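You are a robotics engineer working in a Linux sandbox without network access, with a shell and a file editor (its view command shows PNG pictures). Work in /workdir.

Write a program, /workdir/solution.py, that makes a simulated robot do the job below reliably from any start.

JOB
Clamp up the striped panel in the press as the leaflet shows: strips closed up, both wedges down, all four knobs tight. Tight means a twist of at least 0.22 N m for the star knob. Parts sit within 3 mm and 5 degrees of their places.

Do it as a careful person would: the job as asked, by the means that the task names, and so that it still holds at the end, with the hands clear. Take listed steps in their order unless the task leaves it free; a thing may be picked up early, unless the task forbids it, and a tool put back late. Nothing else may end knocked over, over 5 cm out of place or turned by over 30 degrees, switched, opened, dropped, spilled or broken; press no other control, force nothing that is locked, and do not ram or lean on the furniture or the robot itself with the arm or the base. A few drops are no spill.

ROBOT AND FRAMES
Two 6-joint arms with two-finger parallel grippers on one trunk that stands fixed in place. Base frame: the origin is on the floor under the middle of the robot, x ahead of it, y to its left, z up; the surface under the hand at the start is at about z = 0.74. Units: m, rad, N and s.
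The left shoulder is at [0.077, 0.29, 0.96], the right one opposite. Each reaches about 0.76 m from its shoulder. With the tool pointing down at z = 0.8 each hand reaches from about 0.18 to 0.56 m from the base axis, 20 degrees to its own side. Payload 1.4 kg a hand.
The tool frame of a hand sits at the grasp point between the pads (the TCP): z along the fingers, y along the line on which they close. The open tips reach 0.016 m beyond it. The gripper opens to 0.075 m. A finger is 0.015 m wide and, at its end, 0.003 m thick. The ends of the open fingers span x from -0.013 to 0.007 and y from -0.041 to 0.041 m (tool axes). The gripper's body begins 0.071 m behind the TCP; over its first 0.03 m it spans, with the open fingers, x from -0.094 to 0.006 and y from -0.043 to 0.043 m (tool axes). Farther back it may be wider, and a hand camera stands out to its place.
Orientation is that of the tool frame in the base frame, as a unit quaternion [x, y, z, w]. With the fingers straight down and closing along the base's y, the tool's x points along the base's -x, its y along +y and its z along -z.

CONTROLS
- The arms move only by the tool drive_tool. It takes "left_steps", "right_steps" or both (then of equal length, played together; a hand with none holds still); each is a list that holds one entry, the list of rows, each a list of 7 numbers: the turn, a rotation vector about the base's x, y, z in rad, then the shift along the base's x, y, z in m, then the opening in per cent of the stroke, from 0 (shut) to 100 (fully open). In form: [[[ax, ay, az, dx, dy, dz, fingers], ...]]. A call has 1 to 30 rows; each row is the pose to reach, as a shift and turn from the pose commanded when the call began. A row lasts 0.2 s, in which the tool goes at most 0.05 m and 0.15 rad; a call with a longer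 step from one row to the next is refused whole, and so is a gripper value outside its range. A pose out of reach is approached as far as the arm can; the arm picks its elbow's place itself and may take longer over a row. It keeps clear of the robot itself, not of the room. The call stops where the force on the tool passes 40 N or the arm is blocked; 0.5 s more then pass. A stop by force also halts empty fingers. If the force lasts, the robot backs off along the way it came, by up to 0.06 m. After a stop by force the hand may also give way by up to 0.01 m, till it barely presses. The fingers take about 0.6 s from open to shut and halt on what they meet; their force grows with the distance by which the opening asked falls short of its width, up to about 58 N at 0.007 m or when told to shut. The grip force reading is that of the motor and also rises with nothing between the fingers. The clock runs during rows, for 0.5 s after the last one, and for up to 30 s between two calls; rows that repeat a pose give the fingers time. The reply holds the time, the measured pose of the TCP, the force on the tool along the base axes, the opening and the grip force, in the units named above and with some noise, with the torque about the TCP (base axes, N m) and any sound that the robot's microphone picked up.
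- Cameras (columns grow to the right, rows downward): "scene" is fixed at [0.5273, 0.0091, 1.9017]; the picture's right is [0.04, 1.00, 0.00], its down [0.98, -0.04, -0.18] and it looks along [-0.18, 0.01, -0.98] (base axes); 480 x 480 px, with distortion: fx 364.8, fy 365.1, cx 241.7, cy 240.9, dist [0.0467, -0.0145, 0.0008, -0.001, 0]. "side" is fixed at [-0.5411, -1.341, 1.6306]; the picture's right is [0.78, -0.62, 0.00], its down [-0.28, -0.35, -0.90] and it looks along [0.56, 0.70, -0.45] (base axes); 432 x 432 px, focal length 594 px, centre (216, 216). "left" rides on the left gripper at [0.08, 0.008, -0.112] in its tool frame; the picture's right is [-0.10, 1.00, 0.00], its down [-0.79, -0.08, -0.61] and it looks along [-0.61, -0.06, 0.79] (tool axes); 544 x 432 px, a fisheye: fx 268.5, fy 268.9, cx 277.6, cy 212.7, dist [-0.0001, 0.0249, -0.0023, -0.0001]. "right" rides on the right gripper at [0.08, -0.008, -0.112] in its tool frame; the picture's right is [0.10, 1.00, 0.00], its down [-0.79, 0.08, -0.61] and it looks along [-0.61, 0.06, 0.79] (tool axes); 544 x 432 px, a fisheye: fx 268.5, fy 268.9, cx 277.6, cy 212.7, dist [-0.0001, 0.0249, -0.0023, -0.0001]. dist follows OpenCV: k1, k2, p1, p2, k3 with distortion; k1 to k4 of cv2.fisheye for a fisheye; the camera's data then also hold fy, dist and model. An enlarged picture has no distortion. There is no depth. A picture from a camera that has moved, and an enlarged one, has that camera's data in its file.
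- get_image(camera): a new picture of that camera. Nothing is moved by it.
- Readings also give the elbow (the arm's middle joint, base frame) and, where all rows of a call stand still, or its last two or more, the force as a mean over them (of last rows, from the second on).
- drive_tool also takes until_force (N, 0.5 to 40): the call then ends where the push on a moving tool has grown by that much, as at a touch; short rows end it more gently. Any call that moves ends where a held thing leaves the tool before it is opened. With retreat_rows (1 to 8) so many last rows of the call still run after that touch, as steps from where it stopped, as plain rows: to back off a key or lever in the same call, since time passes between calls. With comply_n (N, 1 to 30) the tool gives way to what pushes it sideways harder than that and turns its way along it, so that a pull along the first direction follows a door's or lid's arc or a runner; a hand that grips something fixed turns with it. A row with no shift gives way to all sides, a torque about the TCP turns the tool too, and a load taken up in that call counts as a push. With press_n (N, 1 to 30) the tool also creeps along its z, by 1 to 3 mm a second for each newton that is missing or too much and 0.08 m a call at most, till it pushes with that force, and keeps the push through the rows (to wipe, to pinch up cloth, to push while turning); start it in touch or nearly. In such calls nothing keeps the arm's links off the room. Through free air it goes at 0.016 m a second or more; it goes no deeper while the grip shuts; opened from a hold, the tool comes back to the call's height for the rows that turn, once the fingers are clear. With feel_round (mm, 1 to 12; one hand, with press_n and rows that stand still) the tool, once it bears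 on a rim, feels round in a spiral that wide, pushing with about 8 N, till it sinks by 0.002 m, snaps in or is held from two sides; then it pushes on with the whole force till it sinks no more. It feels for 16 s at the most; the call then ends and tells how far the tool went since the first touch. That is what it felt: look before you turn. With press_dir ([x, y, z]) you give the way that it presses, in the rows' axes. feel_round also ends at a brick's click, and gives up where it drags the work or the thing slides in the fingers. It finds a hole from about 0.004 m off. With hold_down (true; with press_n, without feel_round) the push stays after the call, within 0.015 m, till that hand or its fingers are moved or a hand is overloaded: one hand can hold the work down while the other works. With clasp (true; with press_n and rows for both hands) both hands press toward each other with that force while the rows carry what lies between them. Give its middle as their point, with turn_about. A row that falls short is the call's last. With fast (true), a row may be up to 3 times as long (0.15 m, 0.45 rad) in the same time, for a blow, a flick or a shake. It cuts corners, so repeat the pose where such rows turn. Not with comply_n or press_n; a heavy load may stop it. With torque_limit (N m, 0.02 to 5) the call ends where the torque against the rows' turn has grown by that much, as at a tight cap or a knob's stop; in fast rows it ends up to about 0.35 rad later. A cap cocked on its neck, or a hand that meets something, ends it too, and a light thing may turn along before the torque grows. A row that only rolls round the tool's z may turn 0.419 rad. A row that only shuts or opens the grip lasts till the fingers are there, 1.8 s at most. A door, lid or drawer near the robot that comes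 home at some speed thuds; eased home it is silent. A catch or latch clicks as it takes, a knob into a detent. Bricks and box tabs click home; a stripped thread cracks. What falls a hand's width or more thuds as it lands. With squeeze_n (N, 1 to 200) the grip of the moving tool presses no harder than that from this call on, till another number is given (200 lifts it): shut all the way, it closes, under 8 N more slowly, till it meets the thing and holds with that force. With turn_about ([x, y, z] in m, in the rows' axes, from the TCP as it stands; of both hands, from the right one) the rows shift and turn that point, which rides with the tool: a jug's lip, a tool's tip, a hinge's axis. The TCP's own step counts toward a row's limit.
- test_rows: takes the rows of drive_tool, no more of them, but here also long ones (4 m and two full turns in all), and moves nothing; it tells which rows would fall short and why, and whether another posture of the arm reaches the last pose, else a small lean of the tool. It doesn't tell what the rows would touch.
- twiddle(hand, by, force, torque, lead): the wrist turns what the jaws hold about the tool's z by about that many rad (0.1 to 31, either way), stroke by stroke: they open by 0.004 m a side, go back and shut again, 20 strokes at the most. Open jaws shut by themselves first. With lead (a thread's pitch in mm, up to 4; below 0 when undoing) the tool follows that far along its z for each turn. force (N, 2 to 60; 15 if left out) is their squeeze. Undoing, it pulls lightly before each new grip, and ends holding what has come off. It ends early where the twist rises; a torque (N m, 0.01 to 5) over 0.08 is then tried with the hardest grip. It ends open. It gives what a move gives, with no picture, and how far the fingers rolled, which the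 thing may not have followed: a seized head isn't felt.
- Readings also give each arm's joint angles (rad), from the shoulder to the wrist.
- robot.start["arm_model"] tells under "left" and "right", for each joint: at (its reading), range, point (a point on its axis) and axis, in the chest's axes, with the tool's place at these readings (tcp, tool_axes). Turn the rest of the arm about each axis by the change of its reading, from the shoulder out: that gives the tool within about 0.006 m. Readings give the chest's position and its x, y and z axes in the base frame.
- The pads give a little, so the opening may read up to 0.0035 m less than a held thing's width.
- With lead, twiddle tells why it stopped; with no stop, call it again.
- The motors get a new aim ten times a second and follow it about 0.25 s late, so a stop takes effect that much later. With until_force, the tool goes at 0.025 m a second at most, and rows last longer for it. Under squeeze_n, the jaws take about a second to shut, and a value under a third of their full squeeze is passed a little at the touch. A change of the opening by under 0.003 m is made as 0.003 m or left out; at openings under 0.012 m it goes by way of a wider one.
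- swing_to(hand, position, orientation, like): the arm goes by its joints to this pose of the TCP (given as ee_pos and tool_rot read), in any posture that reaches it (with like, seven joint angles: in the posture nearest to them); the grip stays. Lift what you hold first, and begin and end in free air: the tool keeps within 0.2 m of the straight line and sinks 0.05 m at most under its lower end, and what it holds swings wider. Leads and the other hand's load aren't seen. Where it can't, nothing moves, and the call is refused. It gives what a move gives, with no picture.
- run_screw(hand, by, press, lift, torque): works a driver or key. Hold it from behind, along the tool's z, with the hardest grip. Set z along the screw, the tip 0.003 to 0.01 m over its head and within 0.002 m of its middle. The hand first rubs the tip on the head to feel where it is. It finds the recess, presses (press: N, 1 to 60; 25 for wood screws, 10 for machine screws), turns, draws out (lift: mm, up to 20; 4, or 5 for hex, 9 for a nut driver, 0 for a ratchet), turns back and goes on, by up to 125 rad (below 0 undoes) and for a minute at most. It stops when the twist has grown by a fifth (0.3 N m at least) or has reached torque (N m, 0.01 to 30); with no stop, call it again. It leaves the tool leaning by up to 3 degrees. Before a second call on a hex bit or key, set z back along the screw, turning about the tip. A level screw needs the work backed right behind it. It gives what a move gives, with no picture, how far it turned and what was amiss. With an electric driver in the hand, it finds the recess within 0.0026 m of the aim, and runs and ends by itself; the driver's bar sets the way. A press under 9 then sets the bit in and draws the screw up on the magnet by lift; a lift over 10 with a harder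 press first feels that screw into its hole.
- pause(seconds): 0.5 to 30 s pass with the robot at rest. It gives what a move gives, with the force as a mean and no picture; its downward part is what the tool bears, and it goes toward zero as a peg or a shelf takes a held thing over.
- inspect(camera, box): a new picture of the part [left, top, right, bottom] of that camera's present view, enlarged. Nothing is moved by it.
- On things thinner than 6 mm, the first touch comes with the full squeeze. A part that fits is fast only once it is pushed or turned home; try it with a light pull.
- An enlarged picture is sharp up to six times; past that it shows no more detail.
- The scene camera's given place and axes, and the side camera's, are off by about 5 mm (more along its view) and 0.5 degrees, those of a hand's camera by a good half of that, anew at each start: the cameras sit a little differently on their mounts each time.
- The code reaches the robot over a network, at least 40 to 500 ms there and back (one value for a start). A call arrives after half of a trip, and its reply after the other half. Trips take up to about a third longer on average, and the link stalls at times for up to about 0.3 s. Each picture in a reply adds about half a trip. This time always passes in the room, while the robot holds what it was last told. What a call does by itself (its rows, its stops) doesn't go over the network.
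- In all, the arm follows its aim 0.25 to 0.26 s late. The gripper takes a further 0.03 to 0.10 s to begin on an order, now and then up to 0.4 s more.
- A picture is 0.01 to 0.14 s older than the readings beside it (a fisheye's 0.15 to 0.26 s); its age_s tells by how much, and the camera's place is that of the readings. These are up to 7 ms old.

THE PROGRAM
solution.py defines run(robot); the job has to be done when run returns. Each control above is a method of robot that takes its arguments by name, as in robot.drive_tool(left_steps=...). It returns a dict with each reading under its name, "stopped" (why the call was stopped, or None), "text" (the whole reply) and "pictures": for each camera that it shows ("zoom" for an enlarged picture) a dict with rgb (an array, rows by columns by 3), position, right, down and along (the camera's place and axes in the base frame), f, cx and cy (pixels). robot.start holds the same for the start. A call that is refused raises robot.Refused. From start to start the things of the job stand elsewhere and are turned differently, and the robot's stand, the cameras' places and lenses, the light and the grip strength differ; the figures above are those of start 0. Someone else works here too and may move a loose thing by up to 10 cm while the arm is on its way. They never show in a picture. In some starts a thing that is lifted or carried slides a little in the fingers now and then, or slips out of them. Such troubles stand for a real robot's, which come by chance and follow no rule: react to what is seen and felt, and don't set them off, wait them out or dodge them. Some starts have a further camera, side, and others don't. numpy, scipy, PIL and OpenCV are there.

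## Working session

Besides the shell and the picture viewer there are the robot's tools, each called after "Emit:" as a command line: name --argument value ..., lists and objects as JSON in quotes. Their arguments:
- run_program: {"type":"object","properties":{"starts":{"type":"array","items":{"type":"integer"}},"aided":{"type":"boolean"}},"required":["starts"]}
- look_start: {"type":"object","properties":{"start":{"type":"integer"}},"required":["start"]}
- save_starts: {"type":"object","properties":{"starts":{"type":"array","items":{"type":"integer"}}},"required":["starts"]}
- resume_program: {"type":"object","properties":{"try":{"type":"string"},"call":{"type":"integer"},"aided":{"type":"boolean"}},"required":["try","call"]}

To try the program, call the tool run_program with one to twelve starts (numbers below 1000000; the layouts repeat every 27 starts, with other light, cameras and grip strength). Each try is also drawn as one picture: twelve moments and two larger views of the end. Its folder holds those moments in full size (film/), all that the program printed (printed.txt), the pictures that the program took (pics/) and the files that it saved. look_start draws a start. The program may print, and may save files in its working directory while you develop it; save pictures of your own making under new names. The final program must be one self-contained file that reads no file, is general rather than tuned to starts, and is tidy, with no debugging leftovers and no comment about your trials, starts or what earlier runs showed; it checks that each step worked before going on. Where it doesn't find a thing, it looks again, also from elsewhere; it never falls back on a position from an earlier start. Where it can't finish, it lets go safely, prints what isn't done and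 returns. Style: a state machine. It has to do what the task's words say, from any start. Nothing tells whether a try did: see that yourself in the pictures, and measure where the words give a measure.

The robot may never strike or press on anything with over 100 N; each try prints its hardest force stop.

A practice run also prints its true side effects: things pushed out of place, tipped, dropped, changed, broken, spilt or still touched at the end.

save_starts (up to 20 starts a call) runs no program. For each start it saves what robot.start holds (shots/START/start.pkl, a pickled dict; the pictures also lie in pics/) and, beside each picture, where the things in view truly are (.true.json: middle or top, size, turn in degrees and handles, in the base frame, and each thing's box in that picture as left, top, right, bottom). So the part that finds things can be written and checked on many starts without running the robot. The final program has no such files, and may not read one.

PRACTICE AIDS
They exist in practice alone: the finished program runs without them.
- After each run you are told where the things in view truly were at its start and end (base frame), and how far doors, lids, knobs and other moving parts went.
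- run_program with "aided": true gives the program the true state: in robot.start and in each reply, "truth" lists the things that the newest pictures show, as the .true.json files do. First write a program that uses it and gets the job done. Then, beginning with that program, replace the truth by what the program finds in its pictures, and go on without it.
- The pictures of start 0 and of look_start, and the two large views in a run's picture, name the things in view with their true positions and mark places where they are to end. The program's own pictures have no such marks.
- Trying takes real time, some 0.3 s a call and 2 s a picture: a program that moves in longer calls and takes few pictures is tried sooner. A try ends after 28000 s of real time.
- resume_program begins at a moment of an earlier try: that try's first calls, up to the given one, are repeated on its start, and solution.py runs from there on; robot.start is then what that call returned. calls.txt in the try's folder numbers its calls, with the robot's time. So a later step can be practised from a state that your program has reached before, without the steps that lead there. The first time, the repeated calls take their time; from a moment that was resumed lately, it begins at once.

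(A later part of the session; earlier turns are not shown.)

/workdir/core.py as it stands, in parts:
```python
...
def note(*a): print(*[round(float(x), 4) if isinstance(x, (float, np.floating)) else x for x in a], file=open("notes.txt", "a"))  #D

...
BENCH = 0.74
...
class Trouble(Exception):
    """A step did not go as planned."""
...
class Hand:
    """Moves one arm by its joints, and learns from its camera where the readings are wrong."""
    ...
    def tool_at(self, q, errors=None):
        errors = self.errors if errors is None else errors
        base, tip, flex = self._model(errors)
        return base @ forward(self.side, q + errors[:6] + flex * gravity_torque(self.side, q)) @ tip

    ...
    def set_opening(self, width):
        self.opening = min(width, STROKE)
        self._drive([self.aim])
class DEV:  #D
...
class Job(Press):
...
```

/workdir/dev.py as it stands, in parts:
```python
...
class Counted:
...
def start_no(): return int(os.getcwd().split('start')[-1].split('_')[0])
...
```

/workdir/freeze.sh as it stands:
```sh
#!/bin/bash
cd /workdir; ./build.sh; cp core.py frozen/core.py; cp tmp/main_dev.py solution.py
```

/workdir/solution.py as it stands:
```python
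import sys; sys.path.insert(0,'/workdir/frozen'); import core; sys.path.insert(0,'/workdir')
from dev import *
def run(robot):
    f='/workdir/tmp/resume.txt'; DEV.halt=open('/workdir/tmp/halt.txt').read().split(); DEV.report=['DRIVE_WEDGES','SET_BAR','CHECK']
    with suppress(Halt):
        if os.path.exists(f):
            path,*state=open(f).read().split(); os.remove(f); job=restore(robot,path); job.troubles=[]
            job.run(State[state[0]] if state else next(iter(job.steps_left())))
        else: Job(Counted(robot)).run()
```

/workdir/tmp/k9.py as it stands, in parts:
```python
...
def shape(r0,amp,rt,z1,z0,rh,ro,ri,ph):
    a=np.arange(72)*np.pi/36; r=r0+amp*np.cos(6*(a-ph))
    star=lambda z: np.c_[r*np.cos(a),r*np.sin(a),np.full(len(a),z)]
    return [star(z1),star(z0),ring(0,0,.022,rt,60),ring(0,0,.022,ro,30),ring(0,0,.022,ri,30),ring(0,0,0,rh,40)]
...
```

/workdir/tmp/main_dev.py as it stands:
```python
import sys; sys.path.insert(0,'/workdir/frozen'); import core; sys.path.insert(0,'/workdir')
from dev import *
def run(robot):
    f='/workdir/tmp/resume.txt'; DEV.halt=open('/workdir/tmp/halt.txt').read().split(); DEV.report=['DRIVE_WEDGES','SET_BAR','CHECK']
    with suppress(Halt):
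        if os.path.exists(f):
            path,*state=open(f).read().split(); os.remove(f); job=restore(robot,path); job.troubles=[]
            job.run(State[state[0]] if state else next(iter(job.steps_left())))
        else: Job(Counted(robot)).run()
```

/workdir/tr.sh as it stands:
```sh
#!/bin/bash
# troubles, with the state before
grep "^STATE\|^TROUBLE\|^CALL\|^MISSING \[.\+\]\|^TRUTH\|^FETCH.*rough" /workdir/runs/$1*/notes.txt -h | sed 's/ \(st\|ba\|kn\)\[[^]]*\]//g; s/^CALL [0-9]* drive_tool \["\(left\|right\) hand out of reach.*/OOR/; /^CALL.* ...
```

```bash
cd /workdir; cat > tmp/main_exp.py <<'E'
import sys; sys.path.insert(0,'/workdir/frozen'); import core; sys.path.insert(0,'/workdir')
from dev import *
def inject(drops):
    """drops: kind -> list of heights over the bench at which the thing is let fall"""
    old=Hand._drive
    def _drive(self,aims,**o):
        t=self.held
        if t and drops.get(t.kind) and len(aims)>2 and not t.off_bench:
            z=[(self.tool_at(a)@self.grasp)(t.shape.corners)[:,2].min()-BENCH for a in aims]; k=next((k for k,h in enumerate(z) if h>drops[t.kind][0]),None)
            if k is not None:
                drops[t.kind].pop(0); old(self,aims[:k+1],**o); self.opening=self.width+.02; old(self,(aims+aims[-1:]*3)[k+1:k+4]); note('TRUTH dropped',t.kind,z[k]); self.set_opening(0)
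                raise Trouble('injected')
        old(self,aims,**o)
    Hand._drive=_drive
PLANS=eval(open('/workdir/tmp/plans.txt').read())
def run(robot):
    s=start_no(); DEV.halt=[]; DEV.report=['DRIVE_WEDGES','SET_BAR','CHECK']
    if s in PLANS: inject(PLANS[s])
    Job(Counted(robot)).run()
E
cat > tmp/plans.txt <<'E'
{222:{'wedge':[.05,.05],'knob':[.06,.08]},223:{'wedge':[.04,.06],'knob':[.07],'narrow walnut':[.05]},224:{'wedge':[.06,.05],'bar':[.05],'wide ash':[.05]},225:{'wedge':[.05,.06],'knob':[.05,.09],'narrow ash':[.05]}}
E
./freeze.sh; cp tmp/main_exp.py solution.py
```

```text
(no output)
```

Emit:
run_program --starts '[230,232,231,236,222,223,224,225]' --aided true

```text
start 230: the program ran to its end; ended at 3554 s after 1773 calls; force stops 0; side effects: none; picture: runs/050_start230/film.png
truly, at the start (base frame, m): wide ash strip middle [0.478, 0.408, 0.749], turned 5.0 degrees; narrow walnut strip middle [0.541, 0.559, 0.749], turned 165.0 degrees; narrow ash strip middle [0.49, -0.111, 0.749], turned -3.0 degrees; wide walnut strip middle [0.525, -0.171, 0.749], turned -1.0 degrees; narrow ash strip middle [0.536, 0.341, 0.749], turned -2.0 degrees; narrow walnut strip middle [0.507, 0.27, 0.749], turned 9.0 degrees; wide ash strip middle [0.489, 0.517, 0.749], turned 174.0 degrees; press wedge middle [0.723, 0.005, 0.763], turned 40.0 degrees; oak clamping bar middle [0.513, -0.247, 0.75], turned -89.0 degrees; press wedge middle [0.456, -0.343, 0.763], turned -49.0 degrees; oak clamping bar middle [0.535, -0.294, 0.75], turned -90.0 degrees; star knob middle [0.377, -0.344, 0.751], turned -177.0 degrees; star knob middle [0.362, -0.174, 0.751], turned 63.0 degrees; star knob middle [0.777, -0.218, 0.751], turned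 130.0 degrees; star knob middle [0.411, -0.399, 0.751], turned -89.0 degrees; model divider middle [0.445, -0.523, 0.8], turned -90.0 degrees
truly, at the end (base frame, m): wide ash strip middle [0.655, 0.081, 0.781], turned -90.0 degrees; narrow walnut strip middle [0.527, 0.081, 0.781], turned 90.0 degrees; narrow ash strip middle [0.55, 0.08, 0.781], turned -90.0 degrees; wide walnut strip middle [0.577, 0.079, 0.781], turned 90.0 degrees; narrow ash strip middle [0.604, 0.08, 0.781], turned -90.0 degrees; narrow walnut strip middle [0.627, 0.08, 0.781], turned -90.0 degrees; wide ash strip middle [0.499, 0.08, 0.781], turned 90.0 degrees; press wedge middle [0.467, 0.181, 0.783], turned -90.0 degrees; oak clamping bar middle [0.564, 0.136, 0.8], turned -90.0 degrees; press wedge middle [0.467, -0.02, 0.782], turned -90.0 degrees; oak clamping bar middle [0.566, 0.026, 0.8], turned -90.0 degrees; star knob middle [0.686, 0.135, 0.821], turned 170.0 degrees; star knob middle [0.686, 0.025, 0.821], turned 30.0 degrees; star knob middle [0.444, 0.135, 0.821], turned 59.0 degrees; star knob middle [0.444, 0.025, 0.821], turned 180.0 degrees; model divider middle [0.445, -0.523, 0.8], turned -90.0 degrees
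done: strips closed up, both wedges down, all four knobs tight

start 232: the program ran to its end; ended at 3066 s after 1945 calls; force stops 0; side effects: none; picture: runs/050_start232/film.png
truly, at the start (base frame, m): wide ash strip middle [0.534, 0.247, 0.749], turned 1.0 degrees; narrow walnut strip middle [0.634, 0.324, 0.749], turned 177.0 degrees; narrow ash strip middle [0.561, -0.282, 0.749], turned -3.0 degrees; wide walnut strip middle [0.507, -0.338, 0.749], turned 1.0 degrees; narrow ash strip middle [0.508, 0.189, 0.749], turned -3.0 degrees; narrow walnut strip middle [0.623, 0.115, 0.749], turned -175.0 degrees; wide ash strip middle [0.479, 0.399, 0.749], turned -180.0 degrees; press wedge middle [0.75, -0.149, 0.763], turned 171.0 degrees; oak clamping bar middle [0.578, -0.397, 0.75], turned -91.0 degrees; press wedge middle [0.395, -0.141, 0.763], turned 83.0 degrees; oak clamping bar middle [0.551, -0.461, 0.75], turned -93.0 degrees; star knob middle [0.705, -0.594, 0.751], turned 164.0 degrees; star knob middle [0.36, -0.244, 0.751], turned 104.0 degrees; star knob middle [0.45, -0.59, 0.751], turned 45.0 degrees; star knob middle [0.619, -0.553, 0.751], turned -5.0 degrees; model divider middle [0.445, -0.673, 0.8], turned -90.0 degrees
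truly, at the end (base frame, m): wide ash strip middle [0.655, -0.069, 0.781], turned -90.0 degrees; narrow walnut strip middle [0.627, -0.07, 0.781], turned 90.0 degrees; narrow ash strip middle [0.604, -0.069, 0.781], turned 90.0 degrees; wide walnut strip middle [0.577, -0.07, 0.781], turned 90.0 degrees; narrow ash strip middle [0.55, -0.069, 0.781], turned -90.0 degrees; narrow walnut strip middle [0.527, -0.069, 0.781], turned 90.0 degrees; wide ash strip middle [0.499, -0.07, 0.781], turned 90.0 degrees; press wedge middle [0.468, 0.03, 0.782], turned -90.0 degrees; oak clamping bar middle [0.565, -0.125, 0.8], turned -90.0 degrees; press wedge middle [0.468, -0.17, 0.782], turned -90.0 degrees; oak clamping bar middle [0.565, -0.014, 0.8], turned -90.0 degrees; star knob middle [0.444, -0.015, 0.821], turned 169.0 degrees; star knob middle [0.686, -0.015, 0.821], turned -40.0 degrees; star knob middle [0.444, -0.125, 0.821], turned 71.0 degrees; star knob middle [0.686, -0.125, 0.821], turned -86.0 degrees
done: strips closed up, both wedges down, all four knobs tight

start 231: the program ran to its end; ended at 2080 s after 1144 calls; force stops 0; side effects: none; picture: runs/050_start231/film.png
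truly, at the start (base frame, m): wide ash strip middle [0.485, 0.4, 0.749], turned -4.0 degrees; narrow walnut strip middle [0.359, 0.479, 0.749], turned -2.0 degrees; narrow ash strip middle [0.417, -0.1, 0.749], turned 0.0 degrees; wide walnut strip middle [0.478, -0.183, 0.749], turned 6.0 degrees; narrow ash strip middle [0.415, 0.336, 0.749], turned -1.0 degrees; narrow walnut strip middle [0.411, 0.266, 0.749], turned 10.0 degrees; wide ash strip middle [0.416, 0.534, 0.749], turned -177.0 degrees; press wedge middle [0.648, -0.067, 0.763], turned -162.0 degrees; oak clamping bar middle [0.598, -0.278, 0.75], turned -89.0 degrees; press wedge middle [0.592, -0.082, 0.763], turned -75.0 degrees; oak clamping bar middle [0.37, -0.437, 0.75], turned -76.0 degrees; star knob middle [0.313, -0.274, 0.751], turned -91.0 degrees; star knob middle [0.292, -0.175, 0.751], turned -89.0 degrees; star knob middle [0.677, -0.137, 0.751], turned 100.0 degrees; star knob middle [0.607, -0.367, 0.751], turned 140.0 degrees; model divider middle [0.345, -0.523, 0.8], turned -90.0 degrees
truly, at the end (base frame, m): wide ash strip middle [0.555, 0.08, 0.781], turned -90.0 degrees; narrow walnut strip middle [0.527, 0.081, 0.781], turned -90.0 degrees; narrow ash strip middle [0.45, 0.08, 0.781], turned -90.0 degrees; wide walnut strip middle [0.477, 0.08, 0.781], turned 90.0 degrees; narrow ash strip middle [0.504, 0.08, 0.781], turned -90.0 degrees; narrow walnut strip middle [0.427, 0.081, 0.781], turned -90.0 degrees; wide ash strip middle [0.399, 0.079, 0.781], turned 90.0 degrees; press wedge middle [0.367, 0.178, 0.784], turned -90.0 degrees; oak clamping bar middle [0.464, 0.025, 0.8], turned -90.0 degrees; press wedge middle [0.367, -0.019, 0.783], turned -90.0 degrees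; oak clamping bar middle [0.465, 0.136, 0.8], turned -90.0 degrees; star knob middle [0.586, 0.135, 0.821], turned -145.0 degrees; star knob middle [0.586, 0.025, 0.821], turned -164.0 degrees; star knob middle [0.344, 0.135, 0.821], turned 58.0 degrees; star knob middle [0.344, 0.025, 0.821], turned 134.0 degrees; model divider middle [0.345, -0.523, 0.8], turned -90.0 degrees
done: strips closed up, both wedges down, all four knobs tight

start 236: the program ran to its end; ended at 2622 s after 1260 calls; force stops 0; side effects: none; picture: runs/050_start236/film.png
truly, at the start (base frame, m): wide ash strip middle [0.454, 0.29, 0.749], turned -3.0 degrees; narrow walnut strip middle [0.403, 0.368, 0.749], turned -9.0 degrees; narrow ash strip middle [0.476, -0.201, 0.749], turned -1.0 degrees; wide walnut strip middle [0.458, -0.277, 0.749], turned -4.0 degrees; narrow ash strip middle [0.505, 0.229, 0.749], turned 1.0 degrees; narrow walnut strip middle [0.437, 0.165, 0.749], turned -4.0 degrees; wide ash strip middle [0.425, 0.421, 0.749], turned 179.0 degrees; press wedge middle [0.341, -0.152, 0.763], turned -168.0 degrees; oak clamping bar middle [0.53, -0.342, 0.75], turned -88.0 degrees; press wedge middle [0.691, -0.182, 0.763], turned -49.0 degrees; oak clamping bar middle [0.493, -0.401, 0.75], turned -92.0 degrees; star knob middle [0.636, -0.498, 0.751], turned -113.0 degrees; star knob middle [0.304, -0.338, 0.751], turned 177.0 degrees; star knob middle [0.385, -0.529, 0.751], turned -146.0 degrees; star knob middle [0.569, -0.509, 0.751], turned 47.0 degrees; model divider middle [0.395, -0.623, 0.8], turned -90.0 degrees
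truly, at the end (base frame, m): wide ash strip middle [0.605, -0.02, 0.781], turned -90.0 degrees; narrow walnut strip middle [0.477, -0.021, 0.781], turned -90.0 degrees; narrow ash strip middle [0.554, -0.019, 0.781], turned 90.0 degrees; wide walnut strip middle [0.527, -0.02, 0.781], turned 90.0 degrees; narrow ash strip middle [0.5, -0.02, 0.781], turned -90.0 degrees; narrow walnut strip middle [0.577, -0.02, 0.781], turned -90.0 degrees; wide ash strip middle [0.449, -0.021, 0.781], turned 90.0 degrees; press wedge middle [0.417, -0.12, 0.782], turned -90.0 degrees; oak clamping bar middle [0.515, 0.036, 0.8], turned -90.0 degrees; press wedge middle [0.417, 0.08, 0.783], turned -90.0 degrees; oak clamping bar middle [0.514, -0.074, 0.8], turned -90.0 degrees; star knob middle [0.636, 0.035, 0.821], turned -162.0 degrees; star knob middle [0.394, -0.075, 0.821], turned -136.0 degrees; star knob middle [0.636, -0.075, 0.821], turned -139.0 degrees; star knob middle [0.394, 0.035, 0.821], turned -1.0 degrees; model divider middle [0.395, -0.623, 0.8], turned -90.0 degrees
done: strips closed up, both wedges down, all four knobs tight

start 222: the program ran to its end; ended at 2302 s after 1336 calls; force stops 0; side effects: none; picture: runs/050_start222/film.png
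truly, at the start (base frame, m): wide ash strip middle [0.467, 0.288, 0.749], turned -1.0 degrees; narrow walnut strip middle [0.599, 0.356, 0.749], turned 6.0 degrees; narrow ash strip middle [0.477, -0.2, 0.749], turned 1.0 degrees; wide walnut strip middle [0.327, -0.046, 0.749], turned 85.0 degrees; narrow ash strip middle [0.492, 0.229, 0.749], turned 1.0 degrees; narrow walnut strip middle [0.481, 0.179, 0.749], turned 1.0 degrees; wide ash strip middle [0.427, 0.429, 0.749], turned -175.0 degrees; press wedge middle [0.553, -0.263, 0.763], turned -12.0 degrees; oak clamping bar middle [0.462, -0.317, 0.75], turned -90.0 degrees; press wedge middle [0.639, -0.311, 0.763], turned 88.0 degrees; oak clamping bar middle [0.466, -0.376, 0.75], turned -93.0 degrees; star knob middle [0.394, -0.443, 0.751], turned 98.0 degrees; star knob middle [0.461, -0.541, 0.751], turned -35.0 degrees; star knob middle [0.452, -0.454, 0.751], turned 175.0 degrees; star knob middle [0.595, -0.473, 0.751], turned 18.0 degrees; model divider middle [0.395, -0.623, 0.8], turned -90.0 degrees
truly, at the end (base frame, m): wide ash strip middle [0.605, -0.02, 0.781], turned -90.0 degrees; narrow walnut strip middle [0.477, -0.019, 0.781], turned -90.0 degrees; narrow ash strip middle [0.554, -0.02, 0.781], turned 90.0 degrees; wide walnut strip middle [0.527, -0.02, 0.781], turned 90.0 degrees; narrow ash strip middle [0.5, -0.02, 0.781], turned -90.0 degrees; narrow walnut strip middle [0.577, -0.02, 0.781], turned -90.0 degrees; wide ash strip middle [0.449, -0.02, 0.781], turned 90.0 degrees; press wedge middle [0.417, -0.12, 0.783], turned -90.0 degrees; oak clamping bar middle [0.516, 0.036, 0.8], turned -90.0 degrees; press wedge middle [0.417, 0.081, 0.783], turned -90.0 degrees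; oak clamping bar middle [0.515, -0.075, 0.8], turned -90.0 degrees; star knob middle [0.394, -0.075, 0.821], turned 150.0 degrees; star knob middle [0.636, 0.035, 0.821], turned -38.0 degrees; star knob middle [0.394, 0.035, 0.821], turned 173.0 degrees; star knob middle [0.636, -0.075, 0.821], turned -64.0 degrees; model divider middle [0.395, -0.623, 0.8], turned -90.0 degrees
done: strips closed up, both wedges down, all four knobs tight

start 223: the program ran to its end; ended at 1397 s after 1060 calls; force stops 0; side effects: none; picture: runs/050_start223/film.png
truly, at the start (base frame, m): wide ash strip middle [0.371, 0.293, 0.749], turned 0.0 degrees; narrow walnut strip middle [0.466, 0.354, 0.749], turned 166.0 degrees; narrow ash strip middle [0.393, -0.245, 0.749], turned -8.0 degrees; wide walnut strip middle [0.255, -0.412, 0.749], turned -92.0 degrees; narrow ash strip middle [0.382, 0.235, 0.749], turned 0.0 degrees; narrow walnut strip middle [0.347, 0.168, 0.749], turned 11.0 degrees; wide ash strip middle [0.381, 0.433, 0.749], turned 179.0 degrees; press wedge middle [0.488, -0.377, 0.763], turned -51.0 degrees; oak clamping bar middle [0.566, -0.542, 0.75], turned -97.0 degrees; press wedge middle [0.637, -0.318, 0.763], turned 79.0 degrees; oak clamping bar middle [0.557, -0.346, 0.75], turned 0.0 degrees; star knob middle [0.338, -0.495, 0.751], turned -116.0 degrees; star knob middle [0.694, -0.333, 0.751], turned -52.0 degrees; star knob middle [0.34, -0.353, 0.751], turned -85.0 degrees; star knob middle [0.424, -0.315, 0.751], turned 8.0 degrees; model divider middle [0.295, -0.623, 0.8], turned -90.0 degrees
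truly, at the end (base frame, m): wide ash strip middle [0.505, -0.02, 0.781], turned -90.0 degrees; narrow walnut strip middle [0.377, -0.019, 0.781], turned 90.0 degrees; narrow ash strip middle [0.454, -0.019, 0.781], turned 90.0 degrees; wide walnut strip middle [0.427, -0.02, 0.781], turned 90.0 degrees; narrow ash strip middle [0.4, -0.021, 0.781], turned -90.0 degrees; narrow walnut strip middle [0.477, -0.02, 0.781], turned -90.0 degrees; wide ash strip middle [0.349, -0.021, 0.781], turned 90.0 degrees; press wedge middle [0.317, -0.119, 0.785], turned -90.0 degrees; oak clamping bar middle [0.415, 0.034, 0.8], turned -90.0 degrees; press wedge middle [0.317, 0.081, 0.785], turned -90.0 degrees; oak clamping bar middle [0.414, -0.075, 0.8], turned 90.0 degrees; star knob middle [0.338, -0.495, 0.751], turned -116.0 degrees; star knob middle [0.694, -0.333, 0.751], turned -52.0 degrees; star knob middle [0.473, -0.19, 0.751], turned -105.0 degrees; star knob middle [0.536, -0.075, 0.828], turned -25.0 degrees; model divider middle [0.295, -0.623, 0.8], turned -90.0 degrees
not done: putting on the knobs, tightening the knobs, the last check (the knob does not come to lie over its place)

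start 224: the program ran to its end; ended at 2606 s after 1363 calls; force stops 0; side effects: none; picture: runs/050_start224/film.png
truly, at the start (base frame, m): wide ash strip middle [0.387, 0.3, 0.749], turned 5.0 degrees; narrow walnut strip middle [0.389, 0.373, 0.749], turned -4.0 degrees; narrow ash strip middle [0.429, -0.205, 0.749], turned -3.0 degrees; wide walnut strip middle [0.437, -0.277, 0.749], turned 5.0 degrees; narrow ash strip middle [0.415, 0.223, 0.749], turned 2.0 degrees; narrow walnut strip middle [0.607, 0.26, 0.749], turned -83.0 degrees; wide ash strip middle [0.415, 0.435, 0.749], turned 178.0 degrees; press wedge middle [0.605, -0.432, 0.763], turned 128.0 degrees; oak clamping bar middle [0.4, -0.345, 0.75], turned -87.0 degrees; press wedge middle [0.445, -0.543, 0.763], turned 30.0 degrees; oak clamping bar middle [0.419, -0.409, 0.75], turned -87.0 degrees; star knob middle [0.42, -0.479, 0.751], turned 72.0 degrees; star knob middle [0.328, -0.545, 0.751], turned -15.0 degrees; star knob middle [0.623, -0.245, 0.751], turned -80.0 degrees; star knob middle [0.623, -0.316, 0.751], turned 174.0 degrees; model divider middle [0.345, -0.623, 0.8], turned -90.0 degrees
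truly, at the end (base frame, m): wide ash strip middle [0.555, -0.019, 0.781], turned -90.0 degrees; narrow walnut strip middle [0.527, -0.02, 0.781], turned -90.0 degrees; narrow ash strip middle [0.504, -0.02, 0.781], turned 90.0 degrees; wide walnut strip middle [0.477, -0.02, 0.781], turned 90.0 degrees; narrow ash strip middle [0.45, -0.021, 0.781], turned -90.0 degrees; narrow walnut strip middle [0.427, -0.02, 0.781], turned -90.0 degrees; wide ash strip middle [0.399, -0.021, 0.781], turned 90.0 degrees; press wedge middle [0.367, 0.078, 0.786], turned -90.0 degrees; oak clamping bar middle [0.466, 0.036, 0.8], turned -90.0 degrees; press wedge middle [0.367, -0.122, 0.783], turned -90.0 degrees; oak clamping bar middle [0.466, -0.075, 0.8], turned -90.0 degrees; star knob middle [0.586, 0.035, 0.821], turned 90.0 degrees; star knob middle [0.344, -0.075, 0.821], turned 30.0 degrees; star knob middle [0.586, -0.075, 0.821], turned -154.0 degrees; star knob middle [0.344, 0.035, 0.821], turned 116.0 degrees; model divider middle [0.345, -0.623, 0.8], turned -90.0 degrees
not done: out of place is a wedge

start 225: the program ran to its end; ended at 2543 s after 1417 calls; force stops 1, the hardest at 40 N; side effects: none; picture: runs/050_start225/film.png
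truly, at the start (base frame, m): wide ash strip middle [0.389, 0.245, 0.749], turned -3.0 degrees; narrow walnut strip middle [0.373, 0.333, 0.749], turned 9.0 degrees; narrow ash strip middle [0.514, -0.281, 0.749], turned 3.0 degrees; wide walnut strip middle [0.44, -0.335, 0.749], turned 0.0 degrees; narrow ash strip middle [0.432, 0.185, 0.749], turned 0.0 degrees; narrow walnut strip middle [0.47, 0.13, 0.749], turned -5.0 degrees; wide ash strip middle [0.454, 0.383, 0.749], turned -179.0 degrees; press wedge middle [0.662, -0.169, 0.763], turned -6.0 degrees; oak clamping bar middle [0.433, -0.391, 0.75], turned -87.0 degrees; press wedge middle [0.723, -0.435, 0.763], turned -92.0 degrees; oak clamping bar middle [0.461, -0.474, 0.75], turned -83.0 degrees; star knob middle [0.266, -0.331, 0.751], turned 111.0 degrees; star knob middle [0.684, -0.494, 0.751], turned 162.0 degrees; star knob middle [0.408, -0.584, 0.751], turned 140.0 degrees; star knob middle [0.273, -0.472, 0.751], turned 24.0 degrees; model divider middle [0.345, -0.673, 0.8], turned -90.0 degrees
truly, at the end (base frame, m): wide ash strip middle [0.555, -0.07, 0.781], turned -90.0 degrees; narrow walnut strip middle [0.427, -0.07, 0.781], turned -90.0 degrees; narrow ash strip middle [0.504, -0.069, 0.781], turned 90.0 degrees; wide walnut strip middle [0.477, -0.07, 0.781], turned 90.0 degrees; narrow ash strip middle [0.45, -0.07, 0.781], turned -90.0 degrees; narrow walnut strip middle [0.527, -0.07, 0.781], turned -90.0 degrees; wide ash strip middle [0.399, -0.071, 0.781], turned 90.0 degrees; press wedge middle [0.368, -0.17, 0.783], turned -90.0 degrees; oak clamping bar middle [0.466, -0.125, 0.8], turned -90.0 degrees; press wedge middle [0.367, 0.03, 0.783], turned -90.0 degrees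; oak clamping bar middle [0.466, -0.015, 0.8], turned -90.0 degrees; star knob middle [0.344, -0.125, 0.822], turned 113.0 degrees; star knob middle [0.586, -0.015, 0.822], turned 77.0 degrees; star knob middle [0.586, -0.125, 0.821], turned 103.0 degrees; star knob middle [0.344, -0.015, 0.822], turned -33.0 degrees; model divider middle [0.345, -0.673, 0.8], turned -90.0 degrees
not done: tightening the knobs, the last check (the right arm stopped: stopped in row 3 (right hand): the held thing left the tool; the commanded pose is now the measured one)
```

```bash
cd /workdir; for s in 230 232 231 236 222 223 224 225; do echo == $s; ./tr.sh 050_start$s 150; done
```

```text
== 230
LAY_STRIP 33: TROUBLE a wide ash has been moved
CLOSE_STRIP 154: TROUBLE a strip does not close up
SET_WEDGE 345: TROUBLE a knob has been moved
SET_WEDGE 399: rough wedge 1.19
SET_WEDGE 399: TROUBLE the fingers missed the wedge
SET_WEDGE 437: rough wedge 1.19
SET_WEDGE 437: TROUBLE a wedge does not enter its slot
DRIVE_WEDGES 656: TRUTH  we[-98,101,47] we[-99,-100,50]
SET_BAR 711: TRUTH  we[-98,101,45] we[-98,-100,43]
SET_BAR 738: TRUTH  we[-98,101,45] we[-98,-100,43]
11 RUN_DOWN 1094: OOR
2 TIGHTEN 1576: OOR
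CHECK 1754: TRUTH  we[-98,101,43] we[-98,-100,42]
== 232
LAY_STRIP 211: TROUBLE the narrow walnut is not seen in the fingers
LAY_STRIP 211: TROUBLE the right arm stopped: the held thing left the tool
SET_WEDGE 325: TROUBLE the wedge does not sit right
SET_WEDGE 434: rough wedge 1.11
DRIVE_WEDGES 492: TRUTH  we[-98,100,46] we[-98,-100,43]
SET_BAR 516: TRUTH  we[-98,100,42] we[-98,-100,43]
SET_BAR 540: TRUTH  we[-98,100,42] we[-98,-100,43]
START_KNOB 686: rough knob 0.99
CHECK 1926: TRUTH  we[-97,100,42] we[-97,-100,42]
== 231
LAY_STRIP 32: TROUBLE a narrow walnut has been moved
DRIVE_WEDGES 393: TRUTH  we[-98,98,48] we[-98,-99,45]
SET_BAR 406: TRUTH  we[-98,98,45] we[-98,-99,44]
SET_BAR 437: TRUTH  we[-98,98,45] we[-98,-99,44]
CHECK 1127: TRUTH  we[-98,98,44] we[-98,-99,43]
== 236
LAY_STRIP 214: OOR
CLOSE_STRIP 233: TROUBLE a strip does not close up
SET_WEDGE 327: TROUBLE the wedge is not where it was expected
SET_WEDGE 347: TROUBLE the wedge is not where it was expected
DRIVE_WEDGES 460: TRUTH  we[-98,-100,43] we[-99,100,49]
SET_BAR 494: TRUTH  we[-98,-100,43] we[-98,100,45]
SET_BAR 519: TRUTH  we[-98,-100,43] we[-98,100,45]
22 RUN_DOWN 781: OOR
2 RUN_DOWN 910: OOR
3 TIGHTEN 1044: OOR
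TIGHTEN 1156: OOR
CHECK 1242: TRUTH  we[-98,-100,42] we[-98,100,43]
== 222
SET_WEDGE 283: TRUTH dropped wedge 0.0509
SET_WEDGE 283: TROUBLE injected
SET_WEDGE 314: TRUTH dropped wedge 0.0507
SET_WEDGE 314: TROUBLE injected
DRIVE_WEDGES 425: TRUTH  we[-100,-100,59] we[-100,101,57]
SET_BAR 528: TRUTH  we[-98,-100,44] we[-98,101,44]
SET_BAR 551: TRUTH  we[-98,-100,44] we[-98,101,44]
START_KNOB 574: TRUTH dropped knob 0.0653
START_KNOB 574: TROUBLE injected
START_KNOB 601: CALL 613 drive_tool ['heard: thud']
START_KNOB 601: TRUTH dropped knob 0.0824
START_KNOB 601: TROUBLE injected
19 RUN_DOWN 975: OOR
2 TIGHTEN 1089: OOR
TIGHTEN 1279: OOR
TIGHTEN 1302: OOR
CHECK 1319: TRUTH  we[-98,-100,43] we[-98,101,43]
== 223
LAY_STRIP 80: TRUTH dropped narrow walnut 0.0519
LAY_STRIP 80: TROUBLE injected
SET_WEDGE 295: TRUTH dropped wedge 0.0489
SET_WEDGE 295: TROUBLE injected
SET_WEDGE 329: TRUTH dropped wedge 0.0633
SET_WEDGE 329: TROUBLE injected
DRIVE_WEDGES 455: TRUTH  we[-100,-99,58] we[-100,101,57]
SET_BAR 546: TRUTH  we[-98,-99,45] we[-98,101,45]
SET_BAR 577: TRUTH  we[-98,-99,45] we[-98,101,45]
START_KNOB 602: TRUTH dropped knob 0.0706
START_KNOB 602: TROUBLE injected
START_KNOB 602: MISSING ['knob'] 
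START_KNOB 628: TROUBLE the knob does not go over the stud
START_KNOB 628: MISSING ['knob'] 
START_KNOB 740: TROUBLE the knob does not go over the stud
START_KNOB 740: MISSING ['knob'] 
START_KNOB 859: TROUBLE the knob does not go over the stud
START_KNOB 859: MISSING ['knob'] 
START_KNOB 974: TROUBLE the knob does not come to lie over its place
START_KNOB 974: MISSING ['knob'] 
START_KNOB 1023: TROUBLE the knob does not come to lie over its place
== 224
LAY_STRIP 36: TRUTH dropped wide ash 0.0621
LAY_STRIP 36: TROUBLE injected
LAY_STRIP 112: TROUBLE the narrow walnut is not seen in the fingers
LAY_STRIP 112: TROUBLE the right arm stopped: the held thing left the tool
SET_WEDGE 341: TRUTH dropped wedge 0.0654
SET_WEDGE 341: TROUBLE injected
SET_WEDGE 372: TRUTH dropped wedge 0.0536
SET_WEDGE 372: TROUBLE injected
SET_WEDGE 434: rough wedge 0.45
SET_WEDGE 434: rough wedge 0.15
DRIVE_WEDGES 540: TRUTH  we[-99,98,55] we[-99,-101,54]
SET_BAR 630: TRUTH  we[-98,98,46] we[-98,-102,43]
SET_BAR 630: TRUTH dropped bar 0.0636
SET_BAR 630: TROUBLE injected
SET_BAR 656: TRUTH  we[-98,98,46] we[-98,-102,43]
SET_BAR 679: TRUTH  we[-98,98,46] we[-98,-102,43]
CHECK 1346: TRUTH  we[-98,98,46] we[-98,-102,43]
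== 225
LAY_STRIP 32: TROUBLE the fingers missed the wide ash
LAY_STRIP 145: TRUTH dropped narrow ash 0.0532
LAY_STRIP 145: TROUBLE injected
SET_WEDGE 337: TRUTH dropped wedge 0.0507
SET_WEDGE 337: TROUBLE injected
SET_WEDGE 374: TRUTH dropped wedge 0.0727
SET_WEDGE 374: TROUBLE injected
SET_WEDGE 402: rough wedge 0.6
SET_WEDGE 402: CALL 438 drive_tool ['the force on the tool passed its limit at 40 N (the readings are from after the stop)
SET_WEDGE 402: TROUBLE the right arm stopped: the force on the tool passed its limit at 40 N (the readings are from after the stop)
SET_WEDGE 522: rough wedge 0.84
DRIVE_WEDGES 600: TRUTH  we[-98,-100,47] we[-98,100,46]
SET_BAR 618: TRUTH  we[-98,-100,44] we[-98,100,45]
SET_BAR 641: TRUTH  we[-98,-100,44] we[-98,100,45]
START_KNOB 665: TRUTH dropped knob 0.0646
START_KNOB 665: TROUBLE injected
START_KNOB 691: CALL 704 drive_tool ['heard: thud']
START_KNOB 691: TRUTH dropped knob 0.0923
START_KNOB 691: TROUBLE injected
START_KNOB 815: rough knob 0.15
5 RUN_DOWN 1045: OOR
RUN_DOWN 1125: OOR
TIGHTEN 1202: TROUBLE the right arm stopped: the held thing left the tool
TIGHTEN 1202: CALL 1268 drive_tool ['right hand out of reach, approached as far as the arm can: row 11 (row 11: joint 4 at its end (1 is at the should
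TIGHTEN 1279: TROUBLE the right arm stopped: the held thing left the tool
TIGHTEN 1279: CALL 1298 drive_tool ['right hand out of reach, approached as far as the arm can: row 11 (row 11: joint 4 at its end (1 is at the should
TIGHTEN 1309: TROUBLE the right arm stopped: the held thing left the tool
TIGHTEN 1309: CALL 1329 drive_tool ['right hand out of reach, approached as far as the arm can: row 27 (row 27: joint 4 at its end (1 is at the should
TIGHTEN 1340: TROUBLE the fingers missed a knob
TIGHTEN 1340: CALL 1357 drive_tool ['right hand out of reach, approached as far as the arm can: row 10 (row 10: joint 4 at its end (1 is at the should
TIGHTEN 1368: TROUBLE the right arm stopped: the held thing left the tool
TIGHTEN 1368: CALL 1387 drive_tool ['right hand out of reach, approached as far as the arm can: row 11 (row 11: joint 4 at its end (1 is at the should
TIGHTEN 1398: TROUBLE the right arm stopped: the held thing left the tool
GIVE_UP 1414: CALL 1415 drive_tool ['right hand out of reach, approached as far as the arm can: row 27 (row 27: joint 4 at its end (1 is at the should
```

```bash
cd /workdir; n=$(grep -n "^STATE TIGHTEN 1202" runs/050_start225/notes.txt | cut -d: -f1); grep -n "STROKES\|^knob turned\|^STATE" runs/050_start225/notes.txt | tail -52 | head -32 | cut -c1-140; sed -n "$n,+75p" runs/050_start225/notes.txt | cut -c1-200 | tail -48
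```

```text
2799:STATE START_KNOB 691 1096.2
2815:STATE RECOVER 705 1124.9
2816:STATE SURVEY 707 1124.9
3188:STATE START_KNOB 718 1131.2
3224:STATE START_KNOB 749 1183.2
3273:STATE START_KNOB 790 1230.0
3301:STATE START_KNOB 815 1262.7
3400:STATE RUN_DOWN 907 1402.4
3401:STROKES [(30.0, 'right', 0.0, 31), (28.2, 'right', 0.15, 31)]
3405:knob turned 0.0 seen higher by 0.2658 0.02
3442:knob turned 34.0137 seen higher by 0.1019 0.02
3443:STATE RUN_DOWN 976 1588.0
3444:STROKES [(30.0, 'right', 0.0, 31), (28.2, 'right', 0.15, 31)]
3448:knob turned 0.0 seen higher by 0.5035 0.02
3485:knob turned 34.0481 seen higher by 0.3812 0.02
3486:STATE RUN_DOWN 1045 1772.6
3487:STROKES [(10.7, 'right', 0.93, 18), (10.6, 'right', 0.84, 17)]
3491:knob turned 0.0 seen higher by 0.5327 0.02
3551:knob turned 34.0332 seen higher by 0.3287 0.02
3552:STATE RUN_DOWN 1125 1987.2
3553:STROKES [(14.4, 'right', 0.6, 20), (14.2, 'right', 0.72, 21)]
3557:knob turned 0.0 seen higher by 0.64 0.02
3617:knob turned 34.0352 seen higher by 0.0 0.035
3618:STATE TIGHTEN 1202 2196.6
3619:STROKES [(15.2, 'right', 0.6, 21), (14.8, 'right', 0.45, 19)]
3624:knob turned 34.0352 seen higher by 1.6732 0.02
3708:STATE RECOVER 1264 2319.6
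3709:STATE SURVEY 1266 2319.6
3762:STATE TIGHTEN 1279 2330.7
3763:STROKES [(13.7, 'right', 0.6, 21), (13.3, 'right', 0.45, 19)]
3771:knob turned 46.8705 seen higher by 0.2823 0.035
3780:STATE RECOVER 1294 2362.3
move right 6 dq [ -4.42   6.55  -4.84  35.5    8.51 -11.29] dp [-5.55 -5.65 -4.67] F [3.  1.2 0.1] [-0.18 -0.42  0.04] w 0.033
  twist 37.08 0.06 -0.09 [3.  1.2 0.1]
move right 6 dq [-2.22  1.56  2.33 34.94 -2.66 -6.54] dp [-8.   -3.49 -4.65] F [3.7 0.3 0. ] [-0.1   0.05  0.04] w 0.033
  twist 37.45 0.06 -0.09 [3.7 0.3 0. ]
move right 6 dq [  1.29   6.05  -2.24  42.16 -11.77   6.21] dp [-9.79 -0.48 -6.23] F [ 0.7 -1.6  0.2] [0.14 0.07 0.09] w 0.033
  twist 37.83 0.11 -0.04 [ 0.7 -1.6  0.2]
move right 6 dq [  2.57   9.41  -0.09  33.7  -27.64   7.95] dp [-9.9   2.56 -8.04] F [-4.6 -2.1  5.9] [ 0.14 -0.01  0.11] w 0.033
  twist 38.2 0.16 0.01 [-4.6 -2.1  5.9]
move right 6 dq [  5.31  15.55  -8.35  29.91 -31.52  15.49] dp [-8.13  5.36 -8.26] F [-5.4 -2.5  6.3] [ 0.36 -0.24  0.11] w 0.033
  twist 38.58 0.18 0.03 [-5.4 -2.5  6.3]
move right 6 dq [ 11.15   9.04  14.17 -19.96  -8.98 -13.8 ] dp [-3.05  6.48 -8.52] F [-7.6 -3.8  3.9] [-0.08  0.04  0.17] w 0.033
  twist 38.93 0.27 0.12 [-7.6 -3.8  3.9]
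move right 21 dq [ -4.92  -4.94 -27.21  -5.51  -2.16   5.23] dp [ 8.79 -0.36 10.36] F [-7.  -2.4  5.8] [-0.02  0.21 -0.18] w 0.0505
move right 6 dq [ -1.18  12.11 -19.2   40.24  31.83  -3.32] dp [-3.04 -6.75 -3.9 ] F [10.9  1.3  2.2] [-0.08  0.49  0.06] w 0.033
  twist 39.32 0.17 0.02 [10.9  1.3  2.2]
move right 6 dq [-3.27  0.2   5.7  29.72  6.91 -7.4 ] dp [-7.04 -5.15 -4.48] F [ 3.9 -0.4  0. ] [-0.07  0.35  0.09] w 0.033
  twist 39.69 0.13 -0.02 [ 3.9 -0.4  0. ]
move right 6 dq [-1.78  0.4   3.68 35.81 -8.17 -5.47] dp [-8.83 -2.67 -4.64] F [4.5 0.4 0.8] [0.1  0.23 0.11] w 0.033
  twist 40.06 0.13 -0.02 [4.5 0.4 0.8]
move right 6 dq [  0.77   5.69   3.84  33.52 -23.66   4.71] dp [-10.22   0.93  -7.36] F [-3.  -2.2  5. ] [ 0.43 -0.16  0.11] w 0.033
  twist 40.43 0.14 -0.01 [-3.  -2.2  5. ]
move right 6 dq [  4.39  17.43 -14.2   45.57 -30.9   18.09] dp [-9.66  4.47 -8.55] F [-9.5 -4.   7.7] [ 0.53 -0.36  0.13] w 0.033
  twist 40.81 0.24 0.09 [-9.5 -4.   7.7]
move right 6 dq [  2.93  22.41 -21.69  37.22 -37.84  21.24] dp [-6.97  5.65 -8.33] F [-4.4 -1.6  4.4] [ 0.22 -0.05  0.04] w 0.033
  twist 41.19 0.09 -0.06 [-4.4 -1.6  4.4]
move right 5 dq [  7.3   14.63   0.21 -10.2  -21.54 -14.84] dp [-2.78  6.63 -8.43] F [-6.8 -4.2  3.7] [-0.02  0.15  0.21] w 0.033
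  twist 41.41 0.3 0.15 [-6.8 -4.2  3.7]
move right 21 dq [ -4.69 -15.12   6.23 -22.7   -9.08   7.48] dp [5.49 0.23 7.07] F [-6.9 -2.6  6.2] [ 0.07  0.24 -0.17] w 0.0512
move right 5 dq [ -2.54  24.63 -40.18  45.76  22.45 -13.52] dp [-0.26 -5.43 -3.84] F [9.8 0.8 2.9] [-0.26  0.15  0.06] w 0.033
  twist 41.67 0.16 0.01 [9.8 0.8 2.9]
move right 6 dq [ -3.02   8.38  -9.47  36.55   6.35 -13.32] dp [-4.89 -4.44 -4.17] F [ 4.2 -0.7  0.2] [ 0.06 -0.15  0.07] w 0.033
  twist 42.04 0.11 -0.04 [ 4.2 -0.7  0.2]
move right 6 dq [  0.08   8.24 -10.04  41.86   0.1   -2.89] dp [-6.82 -2.2  -4.67] F [ 3.6 -0.3  0.9] [-0.01 -0.18  0.07] w 0.033
  twist 42.42 0.09 -0.06 [ 3.6 -0.3  0.9]
move right 6 dq [  0.03   8.27  -5.53  38.1  -16.12   0.99] dp [-8.18 -0.07 -5.97] F [-0.4 -0.6  1.4] [ 0.07 -0.02  0.12] w 0.033
  twist 42.79 0.13 -0.02 [-0.4 -0.6  1.4]
move right 6 dq [  4.32  17.04 -12.18  39.1  -18.86  22.8 ] dp [-8.14  3.3  -8.3 ] F [-5.4 -3.5  6.4] [ 0.51 -0.29  0.1 ] w 0.033
  twist 43.17 0.17 0.02 [-5.4 -3.5  6.4]
move right 6 dq [  3.86  22.82 -22.29  38.81 -30.77  25.97] dp [-6.58  5.38 -8.23] F [-4.4 -2.6  6.9] [ 0.5  -0.38  0.14] w 0.033
  twist 43.55 0.2 0.05 [-4.4 -2.6  6.9]
move right 6 dq [  9.55   0.67  32.1  -36.37  -5.63 -18.89] dp [-2.36  5.23 -8.64] F [-5.2 -4.2  3.8] [-0.13  0.22  0.12] w 0.033
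  twist 43.89 0.19 0.04 [-5.2 -4.2  3.8]
move right 21 dq [ -6.37  -6.42 -17.49  -6.82  -5.9    7.51] dp [ 6.95 -0.9   8.62] F [-1.7 -0.7  6. ] [-0.01  0.36 -0.22] w 0.0512
move right 6 dq [  0.57  17.2  -26.15  47.06  33.67   0.51] dp [-3.57 -6.15 -4.82] F [10.7  0.8  2.1] [-0.1   0.6   0.08] w 0.033
  twist 44.28 0.19 0.04 [10.7  0.8  2.1]
move right 6 dq [-1.9   7.84 -9.44 42.98  7.19 -7.81] dp [-6.49 -4.33 -4.59] F [ 4.2 -0.2 -0.1] [ 0.03 -0.13  0.04] w 0.033
  twist 44.64 0.07 -0.08 [ 4.2 -0.2 -0.1]
move right 6 dq [-0.12  4.73 -5.23 42.52 -4.46 -3.75] dp [-8.16 -2.12 -4.57] F [ 2.4  0.5 -0.1] [ 0.04 -0.02  0.13] w 0.033
```

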